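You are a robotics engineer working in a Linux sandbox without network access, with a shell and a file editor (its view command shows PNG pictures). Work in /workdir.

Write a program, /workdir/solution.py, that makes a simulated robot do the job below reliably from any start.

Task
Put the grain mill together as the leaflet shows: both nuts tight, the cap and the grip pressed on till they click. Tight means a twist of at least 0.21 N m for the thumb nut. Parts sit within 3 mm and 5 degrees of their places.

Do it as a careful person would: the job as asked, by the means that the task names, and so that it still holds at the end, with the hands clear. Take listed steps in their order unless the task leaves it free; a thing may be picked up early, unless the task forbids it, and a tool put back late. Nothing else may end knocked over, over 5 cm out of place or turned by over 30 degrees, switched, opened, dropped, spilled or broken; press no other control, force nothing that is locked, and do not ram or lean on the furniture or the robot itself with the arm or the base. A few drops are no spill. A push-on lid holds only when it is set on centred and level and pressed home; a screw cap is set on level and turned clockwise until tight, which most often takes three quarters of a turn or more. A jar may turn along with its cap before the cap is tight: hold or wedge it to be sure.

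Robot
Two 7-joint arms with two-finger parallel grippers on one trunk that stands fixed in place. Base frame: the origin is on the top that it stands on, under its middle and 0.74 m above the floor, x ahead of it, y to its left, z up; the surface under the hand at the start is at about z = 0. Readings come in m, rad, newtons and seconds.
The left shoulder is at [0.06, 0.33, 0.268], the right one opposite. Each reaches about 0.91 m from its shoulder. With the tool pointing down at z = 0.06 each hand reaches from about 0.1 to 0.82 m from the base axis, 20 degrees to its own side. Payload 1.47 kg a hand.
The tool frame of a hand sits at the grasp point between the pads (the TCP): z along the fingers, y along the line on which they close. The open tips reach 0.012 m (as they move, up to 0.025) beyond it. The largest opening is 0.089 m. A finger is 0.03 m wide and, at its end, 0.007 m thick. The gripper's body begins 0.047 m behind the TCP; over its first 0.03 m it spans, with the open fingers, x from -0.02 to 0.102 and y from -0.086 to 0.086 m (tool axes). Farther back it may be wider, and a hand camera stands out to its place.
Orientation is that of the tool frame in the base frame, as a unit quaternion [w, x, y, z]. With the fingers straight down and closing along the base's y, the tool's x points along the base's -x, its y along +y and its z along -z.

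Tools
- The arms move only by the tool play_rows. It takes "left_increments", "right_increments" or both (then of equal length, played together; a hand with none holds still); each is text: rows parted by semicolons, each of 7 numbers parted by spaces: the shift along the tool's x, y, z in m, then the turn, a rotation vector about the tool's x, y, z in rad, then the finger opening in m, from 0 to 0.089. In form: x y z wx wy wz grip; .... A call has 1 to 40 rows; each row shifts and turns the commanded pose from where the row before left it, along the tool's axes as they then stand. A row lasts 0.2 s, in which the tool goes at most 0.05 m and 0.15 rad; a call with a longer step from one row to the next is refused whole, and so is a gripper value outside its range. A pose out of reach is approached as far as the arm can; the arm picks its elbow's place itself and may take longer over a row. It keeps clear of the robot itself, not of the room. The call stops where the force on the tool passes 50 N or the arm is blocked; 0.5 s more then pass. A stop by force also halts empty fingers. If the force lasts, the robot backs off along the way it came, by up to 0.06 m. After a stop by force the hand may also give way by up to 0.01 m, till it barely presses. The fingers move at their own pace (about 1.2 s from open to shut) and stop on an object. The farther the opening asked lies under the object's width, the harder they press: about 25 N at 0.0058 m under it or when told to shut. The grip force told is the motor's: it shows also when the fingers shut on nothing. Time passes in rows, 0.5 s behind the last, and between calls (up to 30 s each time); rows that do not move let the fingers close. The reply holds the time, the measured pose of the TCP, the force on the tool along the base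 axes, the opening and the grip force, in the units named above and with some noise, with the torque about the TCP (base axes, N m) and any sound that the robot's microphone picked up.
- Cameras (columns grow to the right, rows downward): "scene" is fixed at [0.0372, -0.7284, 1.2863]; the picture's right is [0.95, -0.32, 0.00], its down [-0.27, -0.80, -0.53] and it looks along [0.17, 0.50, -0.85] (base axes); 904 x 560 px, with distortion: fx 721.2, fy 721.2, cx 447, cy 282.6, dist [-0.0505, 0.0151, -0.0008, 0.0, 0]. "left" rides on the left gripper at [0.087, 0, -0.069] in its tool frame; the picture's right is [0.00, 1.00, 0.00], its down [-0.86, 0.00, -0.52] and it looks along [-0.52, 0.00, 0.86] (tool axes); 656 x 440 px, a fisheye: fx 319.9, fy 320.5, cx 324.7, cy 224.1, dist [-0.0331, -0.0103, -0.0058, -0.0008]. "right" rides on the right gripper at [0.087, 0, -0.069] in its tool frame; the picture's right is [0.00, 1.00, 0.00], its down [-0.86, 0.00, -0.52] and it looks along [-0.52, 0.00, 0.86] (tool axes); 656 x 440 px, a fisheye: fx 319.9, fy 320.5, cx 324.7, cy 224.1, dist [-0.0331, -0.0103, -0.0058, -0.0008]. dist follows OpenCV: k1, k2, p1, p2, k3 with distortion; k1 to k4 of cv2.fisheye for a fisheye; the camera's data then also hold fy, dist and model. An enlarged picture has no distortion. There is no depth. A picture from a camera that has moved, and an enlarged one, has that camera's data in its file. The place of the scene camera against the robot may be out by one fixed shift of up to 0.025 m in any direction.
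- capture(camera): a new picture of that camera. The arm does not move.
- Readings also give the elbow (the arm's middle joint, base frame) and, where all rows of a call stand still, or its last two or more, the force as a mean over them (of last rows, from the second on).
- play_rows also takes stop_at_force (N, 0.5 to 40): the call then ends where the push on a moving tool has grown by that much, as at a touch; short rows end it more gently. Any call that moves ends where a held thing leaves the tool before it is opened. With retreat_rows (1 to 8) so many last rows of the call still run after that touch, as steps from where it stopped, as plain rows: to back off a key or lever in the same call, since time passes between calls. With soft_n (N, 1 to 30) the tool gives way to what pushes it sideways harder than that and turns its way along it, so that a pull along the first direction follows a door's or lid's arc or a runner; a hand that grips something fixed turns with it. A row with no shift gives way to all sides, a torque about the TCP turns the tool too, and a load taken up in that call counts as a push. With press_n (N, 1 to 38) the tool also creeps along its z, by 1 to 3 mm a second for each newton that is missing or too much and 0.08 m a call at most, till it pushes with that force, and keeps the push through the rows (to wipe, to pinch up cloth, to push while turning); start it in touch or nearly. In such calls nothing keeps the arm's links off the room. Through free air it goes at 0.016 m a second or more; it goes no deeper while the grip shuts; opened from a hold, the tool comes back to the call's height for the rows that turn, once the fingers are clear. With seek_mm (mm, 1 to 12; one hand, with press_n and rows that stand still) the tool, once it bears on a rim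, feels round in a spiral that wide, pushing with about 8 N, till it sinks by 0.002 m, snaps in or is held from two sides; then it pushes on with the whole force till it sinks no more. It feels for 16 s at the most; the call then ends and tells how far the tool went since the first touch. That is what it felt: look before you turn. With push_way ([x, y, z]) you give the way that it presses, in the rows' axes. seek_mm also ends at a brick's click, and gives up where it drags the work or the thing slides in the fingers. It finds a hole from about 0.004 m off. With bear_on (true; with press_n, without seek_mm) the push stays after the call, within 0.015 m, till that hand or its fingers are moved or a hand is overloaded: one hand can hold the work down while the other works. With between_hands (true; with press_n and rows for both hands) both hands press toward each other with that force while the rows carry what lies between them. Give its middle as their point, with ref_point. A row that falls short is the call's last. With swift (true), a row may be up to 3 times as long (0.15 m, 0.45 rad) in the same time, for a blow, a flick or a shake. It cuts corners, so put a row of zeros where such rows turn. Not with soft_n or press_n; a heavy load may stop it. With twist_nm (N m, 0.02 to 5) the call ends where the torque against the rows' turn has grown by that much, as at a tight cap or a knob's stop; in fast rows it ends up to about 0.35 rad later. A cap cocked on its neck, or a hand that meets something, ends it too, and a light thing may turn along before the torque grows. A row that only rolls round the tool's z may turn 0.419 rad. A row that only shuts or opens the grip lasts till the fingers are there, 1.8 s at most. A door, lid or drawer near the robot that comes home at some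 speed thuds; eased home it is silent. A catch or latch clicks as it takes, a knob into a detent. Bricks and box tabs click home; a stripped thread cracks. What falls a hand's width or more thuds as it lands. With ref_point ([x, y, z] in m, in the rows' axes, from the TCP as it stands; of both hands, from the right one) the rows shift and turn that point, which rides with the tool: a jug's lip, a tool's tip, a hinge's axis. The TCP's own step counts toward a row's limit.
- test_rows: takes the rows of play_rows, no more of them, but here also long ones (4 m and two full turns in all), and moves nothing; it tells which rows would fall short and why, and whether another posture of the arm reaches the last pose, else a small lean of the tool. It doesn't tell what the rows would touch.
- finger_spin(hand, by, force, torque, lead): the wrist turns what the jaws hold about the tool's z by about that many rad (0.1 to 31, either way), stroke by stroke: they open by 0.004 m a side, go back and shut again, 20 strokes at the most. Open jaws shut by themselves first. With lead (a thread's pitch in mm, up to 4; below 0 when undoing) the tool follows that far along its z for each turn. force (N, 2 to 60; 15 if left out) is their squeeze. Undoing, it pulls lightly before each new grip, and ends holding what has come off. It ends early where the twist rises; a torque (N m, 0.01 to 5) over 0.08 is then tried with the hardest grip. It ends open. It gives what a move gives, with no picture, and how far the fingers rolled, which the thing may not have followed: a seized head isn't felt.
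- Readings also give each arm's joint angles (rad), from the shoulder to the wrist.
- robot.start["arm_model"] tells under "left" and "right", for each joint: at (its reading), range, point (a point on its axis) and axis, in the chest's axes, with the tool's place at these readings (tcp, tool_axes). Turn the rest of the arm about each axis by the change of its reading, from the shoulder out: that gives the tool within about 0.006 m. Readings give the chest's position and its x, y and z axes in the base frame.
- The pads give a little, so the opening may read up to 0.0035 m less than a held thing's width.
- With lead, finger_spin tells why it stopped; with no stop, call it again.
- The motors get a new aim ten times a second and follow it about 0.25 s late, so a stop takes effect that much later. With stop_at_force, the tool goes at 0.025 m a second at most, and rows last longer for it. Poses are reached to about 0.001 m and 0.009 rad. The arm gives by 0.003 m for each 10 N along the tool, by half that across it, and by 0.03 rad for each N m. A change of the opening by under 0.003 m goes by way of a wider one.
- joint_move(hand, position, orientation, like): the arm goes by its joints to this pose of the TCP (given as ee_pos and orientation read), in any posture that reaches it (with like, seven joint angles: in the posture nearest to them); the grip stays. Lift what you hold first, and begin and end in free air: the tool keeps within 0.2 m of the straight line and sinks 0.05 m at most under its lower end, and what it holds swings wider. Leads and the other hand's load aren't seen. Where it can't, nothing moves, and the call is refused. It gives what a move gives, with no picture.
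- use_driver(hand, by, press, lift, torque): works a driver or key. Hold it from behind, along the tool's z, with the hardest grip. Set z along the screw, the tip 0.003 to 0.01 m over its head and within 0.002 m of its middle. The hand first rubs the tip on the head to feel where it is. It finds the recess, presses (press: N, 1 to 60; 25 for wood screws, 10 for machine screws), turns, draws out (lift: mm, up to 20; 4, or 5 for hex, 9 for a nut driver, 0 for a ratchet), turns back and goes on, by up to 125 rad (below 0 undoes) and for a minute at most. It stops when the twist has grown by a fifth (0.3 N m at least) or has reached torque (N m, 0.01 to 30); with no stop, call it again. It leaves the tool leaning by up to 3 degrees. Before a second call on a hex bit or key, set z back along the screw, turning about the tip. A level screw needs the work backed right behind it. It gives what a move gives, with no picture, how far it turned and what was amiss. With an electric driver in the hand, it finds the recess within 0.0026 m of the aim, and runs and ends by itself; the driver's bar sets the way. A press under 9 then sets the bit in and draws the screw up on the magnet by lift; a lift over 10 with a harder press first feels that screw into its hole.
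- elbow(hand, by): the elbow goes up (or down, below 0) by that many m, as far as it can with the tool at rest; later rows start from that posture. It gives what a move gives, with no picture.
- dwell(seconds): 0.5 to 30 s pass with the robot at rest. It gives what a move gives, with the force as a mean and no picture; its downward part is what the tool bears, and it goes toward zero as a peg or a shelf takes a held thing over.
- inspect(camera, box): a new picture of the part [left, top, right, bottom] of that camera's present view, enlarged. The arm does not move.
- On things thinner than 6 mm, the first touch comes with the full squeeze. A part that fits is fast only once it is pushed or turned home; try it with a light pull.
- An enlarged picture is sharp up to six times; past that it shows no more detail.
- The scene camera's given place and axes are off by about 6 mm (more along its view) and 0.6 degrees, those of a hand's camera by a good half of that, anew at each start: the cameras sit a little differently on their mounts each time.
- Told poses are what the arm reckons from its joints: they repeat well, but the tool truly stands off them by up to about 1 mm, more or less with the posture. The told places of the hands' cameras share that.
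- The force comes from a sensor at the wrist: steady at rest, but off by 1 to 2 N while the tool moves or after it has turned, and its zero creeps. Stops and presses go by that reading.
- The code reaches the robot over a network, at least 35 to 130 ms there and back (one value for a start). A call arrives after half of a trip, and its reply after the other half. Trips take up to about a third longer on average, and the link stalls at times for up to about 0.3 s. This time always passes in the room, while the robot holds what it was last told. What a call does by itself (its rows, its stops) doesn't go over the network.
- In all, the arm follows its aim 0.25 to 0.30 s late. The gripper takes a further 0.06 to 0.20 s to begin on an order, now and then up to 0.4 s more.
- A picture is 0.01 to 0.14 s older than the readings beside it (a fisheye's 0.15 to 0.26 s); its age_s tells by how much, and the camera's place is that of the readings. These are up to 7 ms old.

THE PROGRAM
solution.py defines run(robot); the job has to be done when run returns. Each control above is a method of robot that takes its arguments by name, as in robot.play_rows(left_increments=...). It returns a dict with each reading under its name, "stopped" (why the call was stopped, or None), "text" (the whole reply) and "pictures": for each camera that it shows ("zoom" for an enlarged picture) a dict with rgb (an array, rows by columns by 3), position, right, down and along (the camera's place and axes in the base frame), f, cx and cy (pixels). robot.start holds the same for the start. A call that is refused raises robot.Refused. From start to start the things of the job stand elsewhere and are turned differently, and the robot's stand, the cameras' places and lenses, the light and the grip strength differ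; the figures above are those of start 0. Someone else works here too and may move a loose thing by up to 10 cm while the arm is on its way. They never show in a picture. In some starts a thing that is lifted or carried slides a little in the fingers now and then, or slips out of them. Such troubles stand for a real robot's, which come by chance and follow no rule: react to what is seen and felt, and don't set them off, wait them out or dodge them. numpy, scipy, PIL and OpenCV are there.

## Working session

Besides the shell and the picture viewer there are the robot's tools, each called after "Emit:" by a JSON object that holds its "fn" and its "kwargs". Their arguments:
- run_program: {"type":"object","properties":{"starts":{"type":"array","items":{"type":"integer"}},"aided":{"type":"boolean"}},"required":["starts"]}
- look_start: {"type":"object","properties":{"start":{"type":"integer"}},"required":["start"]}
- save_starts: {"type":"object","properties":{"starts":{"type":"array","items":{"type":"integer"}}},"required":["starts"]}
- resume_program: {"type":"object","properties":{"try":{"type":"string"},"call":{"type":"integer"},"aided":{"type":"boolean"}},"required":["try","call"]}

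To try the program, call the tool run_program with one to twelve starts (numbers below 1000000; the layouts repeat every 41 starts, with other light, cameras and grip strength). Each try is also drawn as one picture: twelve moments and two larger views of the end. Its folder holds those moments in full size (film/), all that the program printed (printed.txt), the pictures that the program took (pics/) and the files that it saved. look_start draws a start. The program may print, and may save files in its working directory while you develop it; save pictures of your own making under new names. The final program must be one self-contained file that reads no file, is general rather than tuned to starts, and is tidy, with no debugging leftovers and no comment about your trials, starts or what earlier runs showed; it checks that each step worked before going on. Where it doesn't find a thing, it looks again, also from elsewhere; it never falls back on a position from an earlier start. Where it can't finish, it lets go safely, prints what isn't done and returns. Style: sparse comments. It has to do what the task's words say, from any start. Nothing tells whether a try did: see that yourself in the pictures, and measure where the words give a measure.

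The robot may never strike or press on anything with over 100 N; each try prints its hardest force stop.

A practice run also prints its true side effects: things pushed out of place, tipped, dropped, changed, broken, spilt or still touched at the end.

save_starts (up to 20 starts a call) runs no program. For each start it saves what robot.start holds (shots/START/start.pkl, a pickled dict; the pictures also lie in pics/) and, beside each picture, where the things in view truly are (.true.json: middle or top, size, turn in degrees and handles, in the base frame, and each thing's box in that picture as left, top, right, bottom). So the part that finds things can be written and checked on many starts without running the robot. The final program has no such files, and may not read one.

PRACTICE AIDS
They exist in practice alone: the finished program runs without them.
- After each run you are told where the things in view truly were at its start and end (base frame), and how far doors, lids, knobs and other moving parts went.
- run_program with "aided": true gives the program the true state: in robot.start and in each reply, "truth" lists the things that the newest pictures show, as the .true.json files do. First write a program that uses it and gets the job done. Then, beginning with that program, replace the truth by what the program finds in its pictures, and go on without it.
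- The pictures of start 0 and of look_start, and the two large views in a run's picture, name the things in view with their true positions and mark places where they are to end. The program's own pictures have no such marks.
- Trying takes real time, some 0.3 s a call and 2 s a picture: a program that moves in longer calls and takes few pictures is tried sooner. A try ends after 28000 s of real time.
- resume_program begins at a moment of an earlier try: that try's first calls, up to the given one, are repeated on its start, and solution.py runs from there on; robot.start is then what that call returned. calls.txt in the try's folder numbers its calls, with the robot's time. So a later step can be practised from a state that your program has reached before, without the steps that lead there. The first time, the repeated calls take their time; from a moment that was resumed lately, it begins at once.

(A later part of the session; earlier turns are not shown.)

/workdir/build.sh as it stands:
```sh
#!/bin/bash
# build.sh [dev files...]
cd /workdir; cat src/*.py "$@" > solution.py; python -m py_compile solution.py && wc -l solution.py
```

```bash
cd /workdir && cat src/i_job.py
```

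```text
# ---------------------------------------------------------------- the job

ON_SPINDLE = ('runner stone', 'feed worm', 'bridge bar', 'crank', 'spindle cap')
KEYED = ('runner stone', 'feed worm', 'crank')
DRAWER_OUT, DRAWER_HALF = 123, 70  # how far the drawer stands out before the slot, and when it is let go
PITCH, STROKE = 1.25, 170          # of the nuts' thread, and of the hand that turns them
AWKWARD = 16                       # cost of a pick above which the part is first moved to a better spot
TRIES = 10


def picking_legs(hand, part, pose):
    hang = hand[2, 3] - part.bottom(pose)
    if part.name in RACK_PLACES:
        nears = [shift(z=45) @ hand]
    else:
        nears = [hand @ shift(z=-back) for back in ((45,) if lean(hand) > 165 else (45, 140))]
    return [[raised(near, CRUISE - 15 + hang), near, hand] for near in nears]


def fitting_legs(hand, part, pose):
    if part.name == 'meal drawer':
        ways = [[shift(aside, -DRAWER_OUT, 230), shift(aside, -DRAWER_OUT - 3, 20),
                 shift(slant, -DRAWER_OUT - abs(slant) / 3, 0.8) @ turn(z=slant), shift(0, -DRAWER_HALF, 0.8)]
                for aside, slant in ((0, 0), (-12, -3), (12, 3), (-45, -3), (45, 3))]
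        return [[pose @ step @ inv(pose) @ hand for step in way] for way in ways]
    near = shift(z=part.gates[0] + 28) @ hand
    strokes = [hand @ turn(z=STROKE * k / 2) for k in (-1, 0, 1, 0)] * (part.name == 'thumb nut')
    return [[raised(shift(z=45) @ near, CRUISE - 15 + hand[2, 3] - pose[2, 3]), near, hand, *strokes]]


class Job:
    def __init__(self, robot):
        self.room = Room(robot)
        self.eyes = Eyes(self.room)
        self.snapped, self.mishaps = set(), (Trouble, robot.Refused, ValueError)

    def options(self, part, grasps, poses, make_legs):
        """For each arm and grasp, the best stance for the part at any of the poses."""
        room, obstacles, best = self.room, self.room.obstacles(part), {}
        mates = room.assembly() if room.on_course(part, poses[0]) else [room.rack] * (part.name in RACK_PLACES)
        cases = [(grasp, leg) for grasp in grasps for pose in poses for leg in make_legs(pose @ grasp.pose, part, pose)]
        costs = np.array([grasp.cost + room.crowding(leg, grasp.opening, obstacles) for grasp, leg in cases])
        for i in np.flatnonzero(costs < np.inf):
            grasp, leg = cases[i]
            costs[i] += room.scraping(leg, apply(inv(grasp.pose), part.shape.cloud[::2]), room.obstacles(part, *mates))
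            costs[i] += norm(leg[1][:2, 3] - leg[2][:2, 3]) / 60
            costs[i] += 9 * (not mates and room.screened(leg[1], part.focus(leg[2] @ inv(grasp.pose)), obstacles))
        for arm in room.arms * bool(cases):
            for (grasp, _), stance in zip(cases, room.stances(arm, [leg for _, leg in cases], costs)):
                if stance.cost < getattr(best.get((arm, grasp)), 'cost', np.inf):
                    best[arm, grasp] = stance
        return best

    def placings(self, part, grasps, make_legs=fitting_legs):
        return self.options(part, grasps, part.alike(self.room.seat(part)), make_legs)

    def plan(self, part, pose):
        """The grasp and the two stances with which one hand takes the part from pose and fits it, or None."""
        grasps = part.grasps
        if not upright(pose):
            grasps = part.turnings(pose) if part.name == 'spindle' else []
        picks, places = self.options(part, grasps, part.alike(pose), picking_legs), self.placings(part, grasps)
        plans = [(key[1], picks[key], places[key]) for key in picks if key in places]
        return min(plans, key=lambda plan: plan[1].cost + plan[2].cost, default=None)

    def workable(self, part, pose):
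        if upright(pose) or part.name == 'spindle':
            return self.plan(part, pose)
        return self.options(part, part.turnings(pose), part.alike(pose), picking_legs)

    def free_spot(self, part, arm, grasp, choosy=True):
        """A stance for setting the part down where a hand can go on with it, or None. A part that is to lie
        on its side has its top toward the arm, or else across."""
        room = self.room
        front, left = room.corner
        spots = corners(np.arange(130, front - 130, 35), np.arange(left - 1080, left - 130, 35), (4,))
        space = distances(spots, [*room.obstacles(part), self.drawer_way()], 150) - part.shape.radius
        strain = abs(norm(spots[:, :2] - arm.chain.shoulder[:2], axis=1) - 380)
        order = np.argsort(ramp(strain, 60, 200) + ramp(space, 90, 20))
        fingers = apply(part.lying(0, 0, rest=grasp.rest) @ grasp.pose, gripper(grasp.opening).hull)
        lift = shift(z=np.clip(1 - fingers[:, 2].min(), 0, 6))
        for (x, y, _), facing in itertools.product(spots[order][space[order] > 20][:48:3], (1.1, 0)):
            poses = [lift @ part.lying(x, y, yaw, grasp.rest) for yaw in range(0, 360, 20)]
            poses = [pose for pose in poses if abs(pose[:2, 2] @ unit(arm.chain.shoulder[:2] - (x, y)) - facing) < 0.3]
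            stance = poses and self.options(part, [grasp], poses, picking_legs).get((arm, grasp))
            if stance and (not choosy or self.workable(part, part.flat(stance.leg[-1] @ inv(grasp.pose)))):
                return stance

    def drawer_way(self):
        drawer = self.room.parts[0]
        return Shape().box(both(65), (-80 if drawer.fitted else -215, -65), (0, 60)), self.room.mill.pose

    def move_aside(self, part, limit=np.inf):
        """Puts the part on a better spot, nearer to upright if it has fallen over. False if no hand can take it."""
        pose, grasps = part.pose, part.shiftings(part.pose) if lean(part.pose) > 17 else []
        if part.name != 'spindle':
            grasps += [*part.grasps, *part.holds] if upright(pose) else part.turnings(pose)
        picks = self.options(part, grasps, part.alike(pose), picking_legs)
        for (arm, grasp), start in sorted(picks.items(), key=lambda pick: pick[1].cost)[:12]:
            goal = start.cost < limit and self.free_spot(part, arm, grasp)
            if goal:
                self.pick(part, grasp, start)
                self.set_down(goal)
                return True
        return False

    def make_room(self, part):
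        """Moves the part, or else the nearest of its neighbours."""
        cloud = apply(part.pose, part.shape.cloud)
        gaps = {other: distances(cloud, [(other.shape, other.pose)], 99).min() for other in self.room.loose()}
        neighbours = sorted((other for other in gaps if gaps[other] < 90 and other is not part), key=gaps.get)
        if not any(map(self.move_aside, (part, *neighbours))):
            self.nudge(part)

    def nudges(self, part):
        """Legs for the shut fingers that take the part away from what it lies against, each with its cost and
        whether they draw it by its top instead of shoving it."""
        room, obstacles = self.room, self.room.obstacles(part)
        cloud, middle, bottom = apply(part.pose, part.shape.cloud), part.focus(part.pose), part.bottom(part.pose)
        top = cloud[np.argmax(cloud[:, 2] - 0.4 * norm((cloud - middle)[:, :2], axis=1))]

        def hindrance(way):
            return np.ptp(cloud @ way) / 15 - distances(cloud + 25 * way, obstacles, 30).mean()

        ways = sorted(ring(1, 0), key=hindrance)[:4]
        for (rank, way), yaw, tilt in itertools.product(enumerate(ways), range(0, 360, 90), (0, -25, 25, -45)):
            rear = cloud[np.argmin(cloud @ way + 2 * abs(np.cross(cloud - middle, way)[:, 2]))]
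            starts = [(rear, back, bottom + up) for back in (11, 20, 34) for up in (2, 10) if bottom + up < rear[2] + 9]
            starts += [(top, -6 * (not tilt), top[2] - 1)] * (yaw % 180 == 0)
            for point, back, tip in starts:
                x, y, _ = point - back * way
                hand = clasp(0, tip, np.degrees(np.arctan2(way[1], way[0])) + yaw, tilt, x, y, inset=0)
                leg = [raised(hand, CRUISE), hand, shift(*way * (40 + max(back, 5))) @ hand]
                own = 20 if point is top else room.crowding(leg[:2], 0, [(part.shape, part.pose)]) / 4
                yield leg, rank + abs(tilt) / 5 + own + room.crowding(leg, 0, obstacles), point is top

    def nudge(self, part):
        room = self.room
        if np.ptp(apply(part.pose, part.shape.hull)[:, 2]) > 80:
            raise Trouble('no hand can take it')
        legs, costs, by_top = zip(*self.nudges(part))
        drawing = {stance: top for arm in room.arms for stance, top in zip(room.stances(arm, legs, costs), by_top)}
        stance = cheapest(drawing)
        arm, (_, start, end) = room.go(stance), stance.leg
        arm.set_grip(0)
        arm.move(shift(z=35) @ start)
        if drawing[stance]:
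            arm.move(shift(z=-3) @ start, step=2, stop_at_force=3)
            arm.press(4, between(arm.aim, end @ inv(start) @ arm.aim, 3))
        else:
            arm.move(start, end, step=3, stop_at_force=5)
        arm.move(shift(z=45) @ arm.aim, step=10)
        raise Lost('it lies where no hand can take it')

    def set_down(self, stance):
        arm, part = self.room.go(stance), stance.arm.load
        self.eyes.sight_load(arm)
        pose = stance.leg[-1] @ inv(arm.grasp.pose)
        hand = pose @ inv(arm.hold)
        arm.move(shift(z=30) @ stance.leg[1])
        arm.move(stance.leg[1], shift(z=5) @ hand, shift(z=-3) @ hand, step=(5, 5, 1), stop_at_force=4)
        if norm(arm.pose[:3, 3] - hand[:3, 3]) > 6:
            raise Lost('something lies on the spot that was meant for it')
        self.release(arm)
        part.pose = part.flat(pose)
        arm.retreat()

    def take(self, part, grasp, stance):
        """Comes down to the part, looking at it twice, and grips it."""
        room, arm = self.room, self.room.go(stance)
        top, near, planned = stance.leg
        part.pose, approach = part.nearest(part.pose, planned @ inv(grasp.pose)), inv(planned) @ near
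        with contextlib.suppress(Lost):
            self.eyes.track(arm, part)
        hand = part.pose @ grasp.pose
        if room.crowding([top, hand @ approach, hand], grasp.opening, room.obstacles(part)) == np.inf:
            raise Trouble('the hand cannot get at it')
        if norm(rotvec(inv(planned) @ hand)) < 20:
            arm.grip = grasp.opening
            arm.move(hand @ approach)
            self.eyes.track(arm, part)
        hand = part.pose @ grasp.pose
        if norm(rotvec(inv(planned) @ hand)) >= 20:
            raise Trouble('it has been turned')
        if not arm.move(hand @ shift(*6 * unit(approach[:3, 3])), hand, step=(5, 1.5), stop_at_force=6):
            if norm(arm.pose[:3, 3] - hand[:3, 3]) > 3:
                raise Lost('the fingers met something on their way to it')
            arm.move(shift(z=1) @ arm.aim)
        arm.set_grip(grasp.width - 12)
        if not -4.2 < arm.width - grasp.width < 3:
            raise Lost('the fingers did not close on it')
        part.last = part.pose
        arm.load, arm.grasp, arm.hold, arm.clamp = part, grasp, inv(grasp.pose), arm.width

    def pick(self, part, grasp, stance):
        self.take(part, grasp, stance)
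        top, near, hand = stance.leg
        stance.arm.move(stance.arm.aim @ inv(hand) @ near, top, step=(8, 35))

    def release(self, arm):
        arm.load = None
        arm.set_grip(arm.clamp + 12)
        arm.move(arm.aim @ shift(z=-45), step=10)

    def course(self, part, seat):
        """Gives the part's pose at each height over its seat, to suit how its mate stands."""
        room, aside, twisted = self.room, np.zeros(3), 0.0
        if part.name in ON_SPINDLE:
            spindle = room.part('spindle').pose
            aside = (apply(spindle, (0, 0, 159)) - seat[:3, 3]) * (1, 1, 0)
            twisted = wrap(heading(spindle) - heading(seat), 90) * (part.name in KEYED)
        if part.name == 'crank grip':
            seat = shift(*apply(room.part('crank').pose, (75, 0, 43)) - (0, 0, 17) - seat[:3, 3]) @ seat
        return lambda height: (shift(*aside * ramp(height - part.gates[0], -30, -12))
                               @ seat @ shift(z=height) @ turn(z=twisted))

    def line_up(self, part, stance):
        """Comes down to just over the mate, measuring it and the held part. Gives the part's course."""
        room, eyes, arm = self.room, self.eyes, stance.arm
        way_round = part.nearest(UPRIGHT, inv(room.seat(part)) @ stance.leg[-1] @ inv(arm.grasp.pose))
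        mouth = apply(room.seat(part), (0, 0, part.gates[0] - 10))
        views = [arm.zoom(apply(room.mill.pose, (0, 0, 100)), 125)]
        mate = room.part('crank' if part.name == 'crank grip' else 'spindle')
        loose = part.name in (*ON_SPINDLE, 'crank grip')
        if loose:
            views.append(arm.zoom(mouth, 45))
        eyes.sight_load(arm)
        arm.move(room.seat(part) @ way_round @ shift(z=part.gates[0] + 28) @ inv(arm.hold))
        views.append(arm.zoom(mouth, 110 if part.shape.radius > 50 and not loose else 50))
        eyes.sight_mill(arm, views)
        if loose:
            eyes.sight_fitted(mate, views, (0.3, 0.3, 0.3, 0.7, 0.7, 2))
        eyes.sight_load(arm)
        return self.course(part, room.seat(part) @ way_round)

    def sink(self, arm, part, course):
        """Lowers the part along its course till it touches. Gives its height over the seat."""
        heights = [max(-2, self.height(arm, course))]
        while heights[-1] > -2.5:
            slow = any(-3.5 < heights[-1] - gate < 6 for gate in (*part.gates, 0))
            heights.append(heights[-1] - (1.2 if slow else 4))
        arm.move(*(course(height) @ inv(arm.hold) for height in heights[1:]), step=5, stop_at_force=5)
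        return self.height(arm, course)

    def height(self, arm, course):
        return (arm.pose @ arm.hold)[2, 3] - course(0)[2, 3]

    def lower(self, arm, part, course, goal=1.5):
        """Works the part down over its mate till it is no higher than goal."""
        if self.sink(arm, part, course) < goal:
            return
        for attempt in range(0 if part.name == 'spindle' else 4):
            self.eyes.sight_load(arm, wide=False)
            if attempt % 2 and part.period:
                swings = 5 * np.sin(np.linspace(0, 2 * np.pi, 17))
                arm.press(4, [arm.aim @ arm.hold @ turn(z=angle) @ inv(arm.hold) for angle in swings])
            elif self.height(arm, course) > goal:
                arm.press(8, seek_mm=3)
            self.eyes.sight_load(arm, wide=False)
            if self.sink(arm, part, course) < goal + 1.5:
                return
        for aside in np.vstack([np.zeros(3), ring(2, 0, n=6), ring(3.6, 0, n=10)]):
            arm.move(shift(z=4) @ arm.aim)
            self.eyes.sight_load(arm, wide=False)
            arm.move(shift(*aside) @ course(self.height(arm, course)) @ inv(arm.hold), step=1, stop_at_force=8)
            if self.sink(arm, part, lambda height: shift(*aside) @ course(height)) < goal + 1.5:
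                return
        raise Trouble('it does not go down to its seat')

    def insert(self, arm, part, course):
        self.lower(arm, part, course)
        if part.name == 'crank':
            pose = arm.aim @ arm.hold
            askew = wrap(heading(pose) - heading(self.room.mill.pose))
            arm.move(spun(arm.aim, pose[:3, 3], -askew), stop_at_force=4)
        self.release(arm)

    def slide_in(self, stance):
        """Sets the drawer on the apron and slides it half-way into its slot."""
        room, eyes, arm = self.room, self.eyes, stance.arm
        way = [inv(room.mill.pose) @ hand @ arm.hold for hand in stance.leg[1:]]
        eyes.sight_mill(arm, [arm.zoom(apply(room.mill.pose, (0, 0, 100)), 125)])
        eyes.sight_load(arm)
        arm.move(shift(z=55) @ room.mill.pose @ way[0] @ inv(arm.hold))
        eyes.sight_load(arm)
        over, mouth, inside = room.mill.pose @ way
        if not arm.move(over @ inv(arm.hold), step=5, stop_at_force=6):
            raise Lost('something lies before the slot')
        for aside, up in itertools.product((0, 1.8, -1.8), (0, -1.2, 1.2)):
            offset = shift(*aside * room.mill.pose[:2, 0], up)
            arm.move(offset @ mouth @ inv(arm.hold), step=3, stop_at_force=10)
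            if arm.move(offset @ inside @ inv(arm.hold), step=3, stop_at_force=6):
                self.release(arm)
                return arm.retreat()
            eyes.sight_load(arm)
        raise Trouble('it does not go into the slot')

    def push_stances(self, drawer):
        """Ways to push the drawer home: by its tab, or with shut fingers against the tab's end."""
        room, seat, tilts, cases = self.room, self.room.seat(drawer), (0, -25, 25, -45, 45), []
        for push in (*leaning(0, 26, tilts, (0, 180), 3, y=-83.6 - 7, inset=1),
                     *leaning(0, 20, (0,), both(90), y=-83.6 - 15), *leaning(7.8, 13, tilts, both(90), y=-82)):
            start = seat @ shift(0, -DRAWER_HALF - 11 * (not push.width)) @ push.pose
            for top in (start, shift(40, -start[1, 3] / 2) @ start):
                leg = [raised(top, CRUISE), shift(z=35) @ start, start, seat @ push.pose]
                cases.append((push, leg, push.cost + room.crowding(leg, push.opening, room.obstacles(drawer))))
        pushes, legs, costs = zip(*cases)
        return {stance: push for arm in room.arms for stance, push in zip(room.stances(arm, legs, costs), pushes)}

    def push_home(self, drawer):
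        room, seat, pushes = self.room, self.room.seat(drawer), self.push_stances(drawer)
        stance = cheapest(pushes)
        arm = room.go(stance)
        start, end = arm.base @ inv(room.mill.pose) @ stance.leg[2:]
        arm.grip = pushes[stance].opening * bool(pushes[stance].width)
        arm.move(shift(z=35) @ start)
        if not arm.move(start, step=5, stop_at_force=6):
            raise Lost('the fingers met something on their way to its tab')
        arm.set_grip(0)
        unhindered = arm.move(*(shift(*far * seat[:3, 1]) @ end for far in (-9, 9)), step=(5, 1), stop_at_force=8)
        short = (end - arm.pose)[:3, 3] @ seat[:3, 1]
        arm.set_grip(pushes[stance].opening * bool(pushes[stance].width))
        arm.move(*(shift(*-8 * seat[:2, 1], up) @ arm.aim for up in (0, 45)), step=10)
        if unhindered or short > 9:
            raise Trouble('it did not go in to its stop')
        drawer.pose = seat
        self.confirm(arm, drawer, 2.5)

    def stroke(self, arm, part, course, sweep, step, torque):
        """Takes a new grip on the nut and turns it. True if its resistance rose to the torque."""
        height = max(0, part.pose[2, 3] - course(0)[2, 3])
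        middle = course(height + 1.5) @ arm.grasp.pose
        arm.set_grip(arm.clamp + 8)
        arm.roll(-sweep / 2 - heading(inv(middle) @ arm.aim))
        arm.move(middle @ turn(z=-sweep / 2))
        idle = arm.torque
        arm.set_grip(arm.clamp - 8)
        resisted = not arm.roll(sweep, step, PITCH * (height > 0), twist_nm=max(0.15, torque + idle - arm.torque))
        part.pose = course(height - PITCH * (heading(inv(middle) @ arm.pose) + sweep / 2) / 360)
        return resisted

    def screw_on(self, arm, part, course):
        self.lower(arm, part, course, part.gates[-1] + 1.5)
        part.pose, arm.load = course(min(self.height(arm, course), part.gates[-1])), None
        stroke, torque, tight = functools.partial(self.stroke, arm, part, course), 0.3, 0
        for count in range(1, 31):
            if not stroke(STROKE, 22, 0.15):
                continue
            if part.pose[2, 3] - course(0)[2, 3] < 4:
                tight += sum(stroke(60, 1.5, torque) for _ in range(2))
                if tight >= 2:
                    return self.release(arm)
                torque = max(0.225, torque - 0.02)
            elif stroke(60, 1.5, 0.15):
                for _ in range(count + 1):
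                    stroke(-STROKE, 12, 1.0)
                raise Trouble('it jams on the thread')
        raise Trouble('it does not get tight')

    def click_on(self, arm, part, course):
        """Sets the part on, then presses on its top with shut fingers till it snaps."""
        arm.heard = ''
        self.lower(arm, part, course, 5)
        over = arm.aim @ shift(z=-45)
        top = shift(*course(part.shape.high[2] + tip_reach(0))[:3, 3] - over[:3, 3]) @ over
        self.release(arm)
        arm.set_grip(0)
        arm.move(shift(z=7) @ top, shift(z=-3) @ top, step=(5, 1), stop_at_force=4)
        for force in (14, 22, 32):
            arm.press(force, [arm.aim] * 6)
            if 'snap' in arm.heard:
                self.snapped.add(part)
                break
        arm.move(over, step=10)
        arm.set_grip(OPEN)
        part.pose = course(0)
        if part not in self.snapped:
            raise Trouble('it does not click')

    def confirm(self, arm, part, tolerance=4.5):
        """Backs away and checks in pictures that the part sits in its place."""
        room, eyes, expected = self.room, self.eyes, part.pose
        views = [eyes.close_up(arm, part, expected)]
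        arm.move(raised(shift(z=40) @ arm.aim, CRUISE))
        arm.set_grip(OPEN)
        for side in (None, 180, 90, 270):
            arm = eyes.look_at(part.focus(expected), 200, side) if side else arm
            views.append(eyes.close_up(arm, part, expected))
            score = eyes.sight_fitted(part, views[-2:])
            off, part.pose = inv(room.seat(part)) @ part.pose, expected
            if score > LIKELY and norm(off[:3, 3]) < tolerance and lean(off) < 4:
                part.pose, part.fitted = room.seat(part) @ turn(z=heading(off)), True
                return
        raise Lost('it is not in its place')

    def fetch(self, part):
        """Takes the part up, moving things aside if need be. Gives the stance for fitting it."""
        arm = self.room.active
        if arm.load is part:
            return cheapest([stance for stance in self.placings(part, [arm.grasp]).values() if stance.arm is arm])
        for _ in range(5):
            plan = self.plan(part, part.pose)
            if not plan:
                self.make_room(part)
            elif plan[1].cost < AWKWARD or not self.move_aside(part, plan[1].cost - 5):
                self.pick(part, *plan[:2])
                return plan[2]
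        raise Trouble('no hand can take it to its place')

    def fit_drawer(self, drawer):
        room = self.room
        if not room.on_course(drawer, drawer.pose):
            for part in room.loose():
                in_the_way = distances(apply(part.pose, part.shape.cloud), [self.drawer_way()], 1).min() < 0
                if in_the_way and part is not drawer:
                    self.move_aside(part)
            goal = self.fetch(drawer)
            room.go(goal)
            self.slide_in(goal)
        self.push_home(drawer)

    def fit_part(self, part):
        room = self.room
        if part.name == 'meal drawer':
            return self.fit_drawer(part)
        if part in room.loose() and room.on_course(part, part.pose):
            grasps = {stance: key[1] for key, stance in self.placings(part, part.grasps, picking_legs).items()}
            goal = cheapest(grasps)
            self.take(part, grasps[goal], goal)
            course = self.course(part, part.nearest(room.seat(part), part.pose))
        else:
            goal = self.fetch(part)
            room.go(goal)
            course = self.line_up(part, goal)
        methods = {'thumb nut': self.screw_on, 'spindle cap': self.click_on, 'crank grip': self.click_on}
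        methods.get(part.name, self.insert)(goal.arm, part, course)
        self.confirm(goal.arm, part)

    def let_go(self, keep=None):
        """Draws the working hand back and sets down what it holds."""
        room, arm = self.room, self.room.active
        if not arm.load:
            arm.set_grip(arm.width + 12)
        arm.retreat()
        part = arm.load
        if part and part is not keep:
            origins = [] if room.on_course(part, part.last) else [arm.grasp]
            back = self.options(part, origins, part.alike(part.last), picking_legs).get((arm, arm.grasp))
            self.set_down(cheapest(filter(None, [back or self.free_spot(part, arm, arm.grasp, False)])))
        if not arm.load:
            arm.set_grip(OPEN)

    def recover(self, part, trouble):
        spot = self.room.active.pose[:3, 3]
        self.room.dead_ends.append(self.room.stance)
        self.let_go(keep=part if part.name == 'spindle' else None)
        if isinstance(trouble, Lost) and not self.room.active.load:
            self.eyes.review(spot)

    def assemble(self):
        for part in self.room.parts:
            trouble = None
            for _ in range(TRIES):
                try:
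                    if trouble:
                        self.recover(part, trouble)
                    if part.pose is None:
                        raise Lost('it was not found')
                    self.fit_part(part)
                    break
                except self.mishaps as error:
                    trouble = error
            else:
                raise Trouble(f'{part.name}: {trouble}')


def run(robot):
    job = Job(robot)
    room = job.room
    try:
        job.eyes.explore()
        job.assemble()
    except job.mishaps as trouble:
        print(f'Stopped ({trouble}). Not fitted:', ', '.join(part.name for part in room.parts if not part.fitted))
        with contextlib.suppress(*job.mishaps):
            job.let_go()
    with contextlib.suppress(*job.mishaps):
        room.go(room.rest(room.active))
```

```bash
cd /workdir && cat dev/hooks.py tmp/stress2.py tmp/pa.py dev/main_job.py; cat dev/drops.py; ls runs | tail -30
```

```text
# ================================================================ DEV HOOKS
import pickle as _pk, traceback as _tb, zlib as _zl, base64 as _b64
np.set_printoptions(precision=2, suppress=True, linewidth=220)
_D = dict(n=0, clock=0, views=[], truth={}, room=None)


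def _log(*a):
    with open('log.txt', 'a') as f:
        print(f"[{_D['n']} {_D['clock']:.0f}s]", *a, file=f)


def _p(T):
    return f"({T[0,3]:.2f} {T[1,3]:.2f} {T[2,3]:.2f} h{heading(T):.1f} l{lean(T):.1f})"


def _d(T):
    return f"{T[:3,3]} {rotvec(T)}"


def _tr(part, pose):
    c = apply(pose, part.shape.middle)
    ts = [t for t in _D['truth'] or () if t['name'] == part.name and 'centre' in t]
    if not ts:
        return ''
    t = min(ts, key=lambda t: norm(np.multiply(t['centre'], 1000) - c))
    return f"TRUE off {(c - np.multiply(t['centre'], 1000)).round()} tilt {t.get('tilt')}"


class _Spy:
    def __init__(s, robot):
        s._r, s.start, s.Refused = robot, robot.start, robot.Refused

    def __getattr__(s, name):
        f = getattr(s._r, name)

        def call(**k):
            try:
                r = f(**k)
            except s.Refused as e:
                _log('REFUSED', name, str(e)[:300])
                raise
            _D['n'] += 1
            _D['clock'] = r.get('clock', _D['clock'])
            if r.get('truth'):
                _D['truth'] = r['truth']
            if name == 'test_rows':
                'short' in r['text'] and _log('  test', r['text'][:300])
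                return r
            known = ('clock', 'left_', 'right_', 'chest', 'left joints allow', 'right joints allow', 'stops so far', 'hardest press')
            extra = [l for l in r['text'].split('\n') if not l.startswith(known)]
            if name not in ('inspect', 'capture') and (extra or r['stopped']):
                _log('  .', name, {a: b for a, b in k.items() if 'incr' not in a and a not in ('position', 'orientation', 'like', 'push_way')}, ' | '.join(extra)[:700], *((r[k['hand']+'_ee_pos'], r[k['hand']+'_grip_width'], r[k['hand']+'_ft_torque'], r[k['hand']+'_contact_force'], r['stopped'], ) if name == 'finger_spin' else ()))
            return r
        return call


def _after(owner, name, fn):
    old = getattr(owner, name) if not isinstance(owner, dict) else owner[name]

    def new(*a, **k):
        r = old(*a, **k)
        fn(r, *a, **k)
        return r
    if isinstance(owner, dict):
        owner[name] = new
    else:
        setattr(owner, name, new)


def _state(room):
    return dict(things=[(t.pose, t.fitted) for t in (room.mill, room.rack, *room.parts)], more=[(t.last, t.strayed) for t in room.parts], active=room.arms.index(room.active), corner=room.corner,
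                fixtures=[(s.low, s.high, p) for s, p in room.fixtures[3:]],
                arms=[dict(base=a.base, mount=a.mount, cast=a.cast, aim=a.aim, grip=a.grip, hold=a.hold, clamp=a.clamp, trail=list(a.trail), grasp=a.grasp and dict(a.grasp.__dict__), q=a.q, pose=a.pose, width=a.width,
                           load=room.parts.index(a.load) if a.load else None) for a in room.arms])


def _restore(room, st):
    for t, (p, f) in zip((room.mill, room.rack, *room.parts), st['things']):
        t.pose, t.fitted = p, f
    for t, (l, s) in zip(room.parts, st.get('more', ())):
        t.last, t.strayed = l, s
    room.corner, room.active = st['corner'], room.arms[st.get('active', 0)]
    room.fixtures = room.fixtures[:3] + [(Shape().box(*zip(lo, hi)), p) for lo, hi, p in st['fixtures']]
    for a, d in zip(room.arms, st['arms']):
        a.__dict__.update(d)
        a.grasp = Grasp(**d["grasp"]) if isinstance(d.get("grasp"), dict) else None
        a.load = None if d['load'] is None else room.parts[d['load']]


def _on_view(r, v, picture, arm):
    v.n = _D['n']
    with open('views.pkl', 'ab') as f:
        _pk.dump(dict(n=v.n, side=arm.side, lens={k: x for k, x in picture.items() if k != 'rgb'}, truth=_D['truth'],
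                      png=cv2.imencode('.png', picture['rgb'][:, :, ::-1])[1].tobytes(), state=_state(_D['room'])), f)


def _install():
    _after(Room, '__init__', lambda r, room, robot: _D.update(room=room))
    _after(View, '__init__', _on_view)
    _after(Arm, 'swing', lambda r, a, pose, q: _log('  swing', a.side, r, pose[:3, 3].round(), 'q', a.q, 'dq', abs(a.q - q).max().round(2)))
    _after(Eyes, 'align', lambda r, e, a, views: _log('align', a.side, len(views), _d(inv(MOUNT) @ a.mount), _p(e.room.mill.pose)))
    _after(Eyes, 'examine', lambda r, e, v, part, g: _log('examine', part.name, _p(g), f'{r[0]:.2f}', _p(r[1])))
    _after(Eyes, 'identify', lambda r, e, a, part, g: part.strayed and _log('identify', part.name, f'{r[0]:.2f}', _p(r[1])))
    _after(Eyes, 'verify', lambda r, e, part, g: _log('VERIFY', part.name, f'{r[0]:.2f}', _p(r[1]), _tr(part, r[1])))
    _after(Eyes, 'triangulate', lambda r, e, v, part, g: _log('  triang', part.name, _p(g), f'{r[0]:.2f}', _p(r[1])))
    _after(Part, 'lose', lambda r, part: _log('LOSE', part.name))
    _after(Eyes, 'find_surroundings', lambda r, e, v: _log('room', _p(e.room.mill.pose), e.room.corner, _p(e.room.fixtures[-1][1])))
    M = lambda T: _d(inv(_D['room'].mill.pose) @ T)
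    _after(Eyes, 'track', lambda r, e, a, part, *x: _log('track', part.name, _p(part.pose), _tr(part, part.pose)))
    _after(Eyes, 'judge', lambda r, e, v, part, g, w=1, *x: w == 1.5 and _log('  judge', part.name, f'{r[0]:.2f}', _d(inv(g) @ r[1])))
    _after(Eyes, 'sight_load', lambda r, e, a, **k: _log('sight_load', f'{r:.2f}', _d(a.hold @ a.grasp.pose), 'w', round(a.width, 1)))
    _after(Eyes, 'sight_mill', lambda r, e, a, v: _log('sight_mill', f'{r:.2f}', _d(inv(a.base) @ e.room.mill.pose)))
    _after(Eyes, 'sight_fitted', lambda r, e, part, *a: _log('sight_fitted', part.name, f'{r:.2f}', M(part.pose)))
    def on_play(r, a, poses, **k):
        _log('  play', a.side, len(poses), {x: y for x, y in k.items() if x != 'push_way'}, r, 'at', a.pose[:3, 3], 'err', a.pose[:3, 3] - poses[-1][:3, 3], rotvec(a.pose @ inv(poses[-1])), 'F', a.force, 'w', round(a.width, 1), *(('T', a.torque, a.reply[a.side + '_gripper_force']) if 'twist_nm' in k else ()),
             *(('part', M(a.pose @ a.hold)) if a.load else ()))
    _after(Arm, 'play', on_play)
    def on_plan(r, j, part, pose):
        _log('PLAN', part.name, r and (r[1].arm.side, round(r[0].width), round(180 - lean(r[0].pose)), round(r[1].cost), round(r[2].cost), round(heading(r[1].leg[-1] @ DOWN)), round(heading(r[2].leg[-1] @ DOWN))))
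    _after(Job, 'plan', on_plan)
    old_fit = Job.fit_part
    def fit_part(j, part):
        _log('=====', part.name)
        _pk.dump(_state(j.room), open(f"state_{_D['n']}.pkl", 'wb'))
        return old_fit(j, part)
    Job.fit_part = fit_part
    old_rec = Job.recover
    def recover(j, part, trouble):
        _log('TROUBLE', part.name, repr(trouble), [f.name for f in _tb.extract_tb(trouble.__traceback__) if f.name not in ('new', 'assemble', 'fit_part', '<genexpr>', 'follow')])
        _pk.dump(_state(j.room), open(f"state_{_D['n']}.pkl", 'wb'))
        return old_rec(j, part, trouble)
    Job.recover = recover

def _experiment(job, robot):
    room = job.room
    rng = np.random.default_rng(int(abs(robot.start['left_ee_pos'][0]) * 1e4))
    plan = _PLANS[int(rng.integers(len(_PLANS)))] if '_PICK' not in globals() else _PICK(robot)
    drops, old = {room.parts[i]: (n, tilt) for i, n, tilt, _ in plan}, Job.pick
    def pick(j, part, grasp, stance):
        n, tilt = drops.get(part, (0, 0))
        if not n or part is not current:
            return old(j, part, grasp, stance)
        drops[part] = n - 1, tilt
        j.take(part, grasp, stance)
        top, near, hand = stance.leg
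        arm = stance.arm
        h = rng.uniform(70, 150) if not tilt else rng.uniform(60, 90)
        arm.move(arm.aim @ inv(hand) @ near, raised(near, hand[2, 3] + h), step=(8, 35))
        for a in rng.permutation([-1, 1]) * rng.uniform(0.5, 1) * tilt if tilt else ():
            goal = arm.aim @ turn(y=a)
            leg = [arm.aim, arm.aim @ turn(y=a / 2), goal]
            q, slack = arm.chain.solve(goal[None], arm.q[None], 20, False)
            if slack > 0.1 and room.arm_gaps(arm, q, room.other(arm).q) > 30 and room.crowding(leg, OPEN, room.obstacles()) < 1 and arm.reaches(goal):
                arm.move(goal)
                break
        _log('DROP', part.name, round(h), round(lean(arm.pose @ arm.hold)))
        part.pose = None
        part.lose()
        arm.load, arm.grip = None, min(OPEN, arm.clamp + 5)
        if tilt:
            arm.play([arm.aim])
        arm.move(top, step=25)
        arm.trail = []
        raise Lost('it slipped out of the fingers')
    Job.pick = pick
    for i, _, _, fitting in plan:
        trouble, part = None, room.parts[i]
        current = part
        if not fitting and not drops[part][0] and not part.strayed:
            continue
        for _ in range(7):
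            try:
                if trouble:
                    job.recover(part, trouble)
                if part.pose is None:
                    print('NOTFOUND', part.name)
                    break
                if not fitting:
                    _log('=====', part.name)
                    job.fetch(part)
                    _log('FETCHED', job.eyes.sight_load(room.active), _tr(part, part.pose))
                    job.let_go()
                else:
                    job.fit_part(part)
                break
            except Trouble as error:
                trouble = error
            except Exception as error:
                _log(_tb.format_exc())
                print('CRASH', part.name, repr(error)[:80])
                trouble = Lost('crash')
        else:
            print('GAVEUP', part.name, trouble)
            with contextlib.suppress(Trouble):
                job.let_go()
        if fitting and not part.fitted:
            break
        if part.pose is None:
            part.pose = shift(-2000, 0, 0)
    room.go(room.rest(room.active))
    print('END', sum(p.fitted for p in room.parts))

_PLANS = [[(1, 0, 0, True), (2, 0, 0, True), (3, 1, 25, True), (4, 0, 0, True)], [(8, 1, 25, False), (9, 1, 0, False), (10, 1, 0, False)], [(i, 1, 55, False) for i in (13, 11, 15, 14)], [(i, 1, 55, False) for i in (1, 5, 4, 2)]]
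_KEYS = {(4118, 2110): 0, (3492, 1776): 0, (3914, 81): 0, (3763, 2708): 1, (3977, 2370): 1, (3857, 723): 2, (3897, -386): 2, (3174, -451): 3}
def _PICK(robot):
    return _PLANS[_KEYS[min(_KEYS, key=lambda k: norm(np.multiply(robot.start['left_ee_pos'][:2], 1e4) - k))]]


def run(robot):
    _install()
    spy = _Spy(robot)
    resume = globals().get('_RESUME')
    if resume:
        n, start, st = _pk.loads(_zl.decompress(_b64.b64decode(resume)))
        spy.start = dict(start, **{k: v for k, v in robot.start.items() if k != 'pictures'})
        _D['n'] = n
    _pk.dump(dict(spy.start), open('start.pkl', 'wb'))
    job = Job(spy)
    t = time.time()
    try:
        if resume:
            _restore(job.room, st)
        else:
            job.eyes.explore()
        if '_experiment' in globals():
            return _experiment(job, spy)
        job.assemble()
        for arm in job.room.arms:
            job.room.travel(job.room.rest(arm))
    except Exception as e:
        _log(_tb.format_exc())
        print('FAIL', repr(e))
    print('END', round(time.time() - t), sum(p.fitted for p in job.room.parts))
import sys,glob,re
for d in sorted(glob.glob(f'/workdir/runs/{sys.argv[1]}')):
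    o=[];last=None
    for l in open(d+'/log.txt'):
        m=re.match(r'\[(\d+) \S+ (DROP|TROUBLE) (.*)',l)
        if not m: continue
        if m[2]=='DROP': o.append([f'{m[1]} {m[3]}']); skip=True; continue
        t=re.search(r"\('(.*?)'\)",m[3])[1]
        if o and skip: skip=False; continue
        if not o: o.append(['']); skip=False
        o[-1].append(f"{m[1]}:{' '.join(t.split()[-3:])}")
    print(d[-7:]); [print('  ',' '.join(x)) for x in o if len(x)>1]
020_start14
020_start15
020_start16
020_start8
021_start0
021_start10
021_start11
021_start12
021_start3
021_start5
021_start7
021_start8
022_start41
022_start44
022_start46
022_start47
022_start48
022_start49
022_start50
022_start51
023_start44
023_start52
023_start53
023_start54
023_start55
023_start56
023_start57
023_start58
023_start59
023_start60
```

```bash
cd /workdir && ./build.sh dev/hooks.py dev/main_job.py
```

```text
2255 solution.py
```

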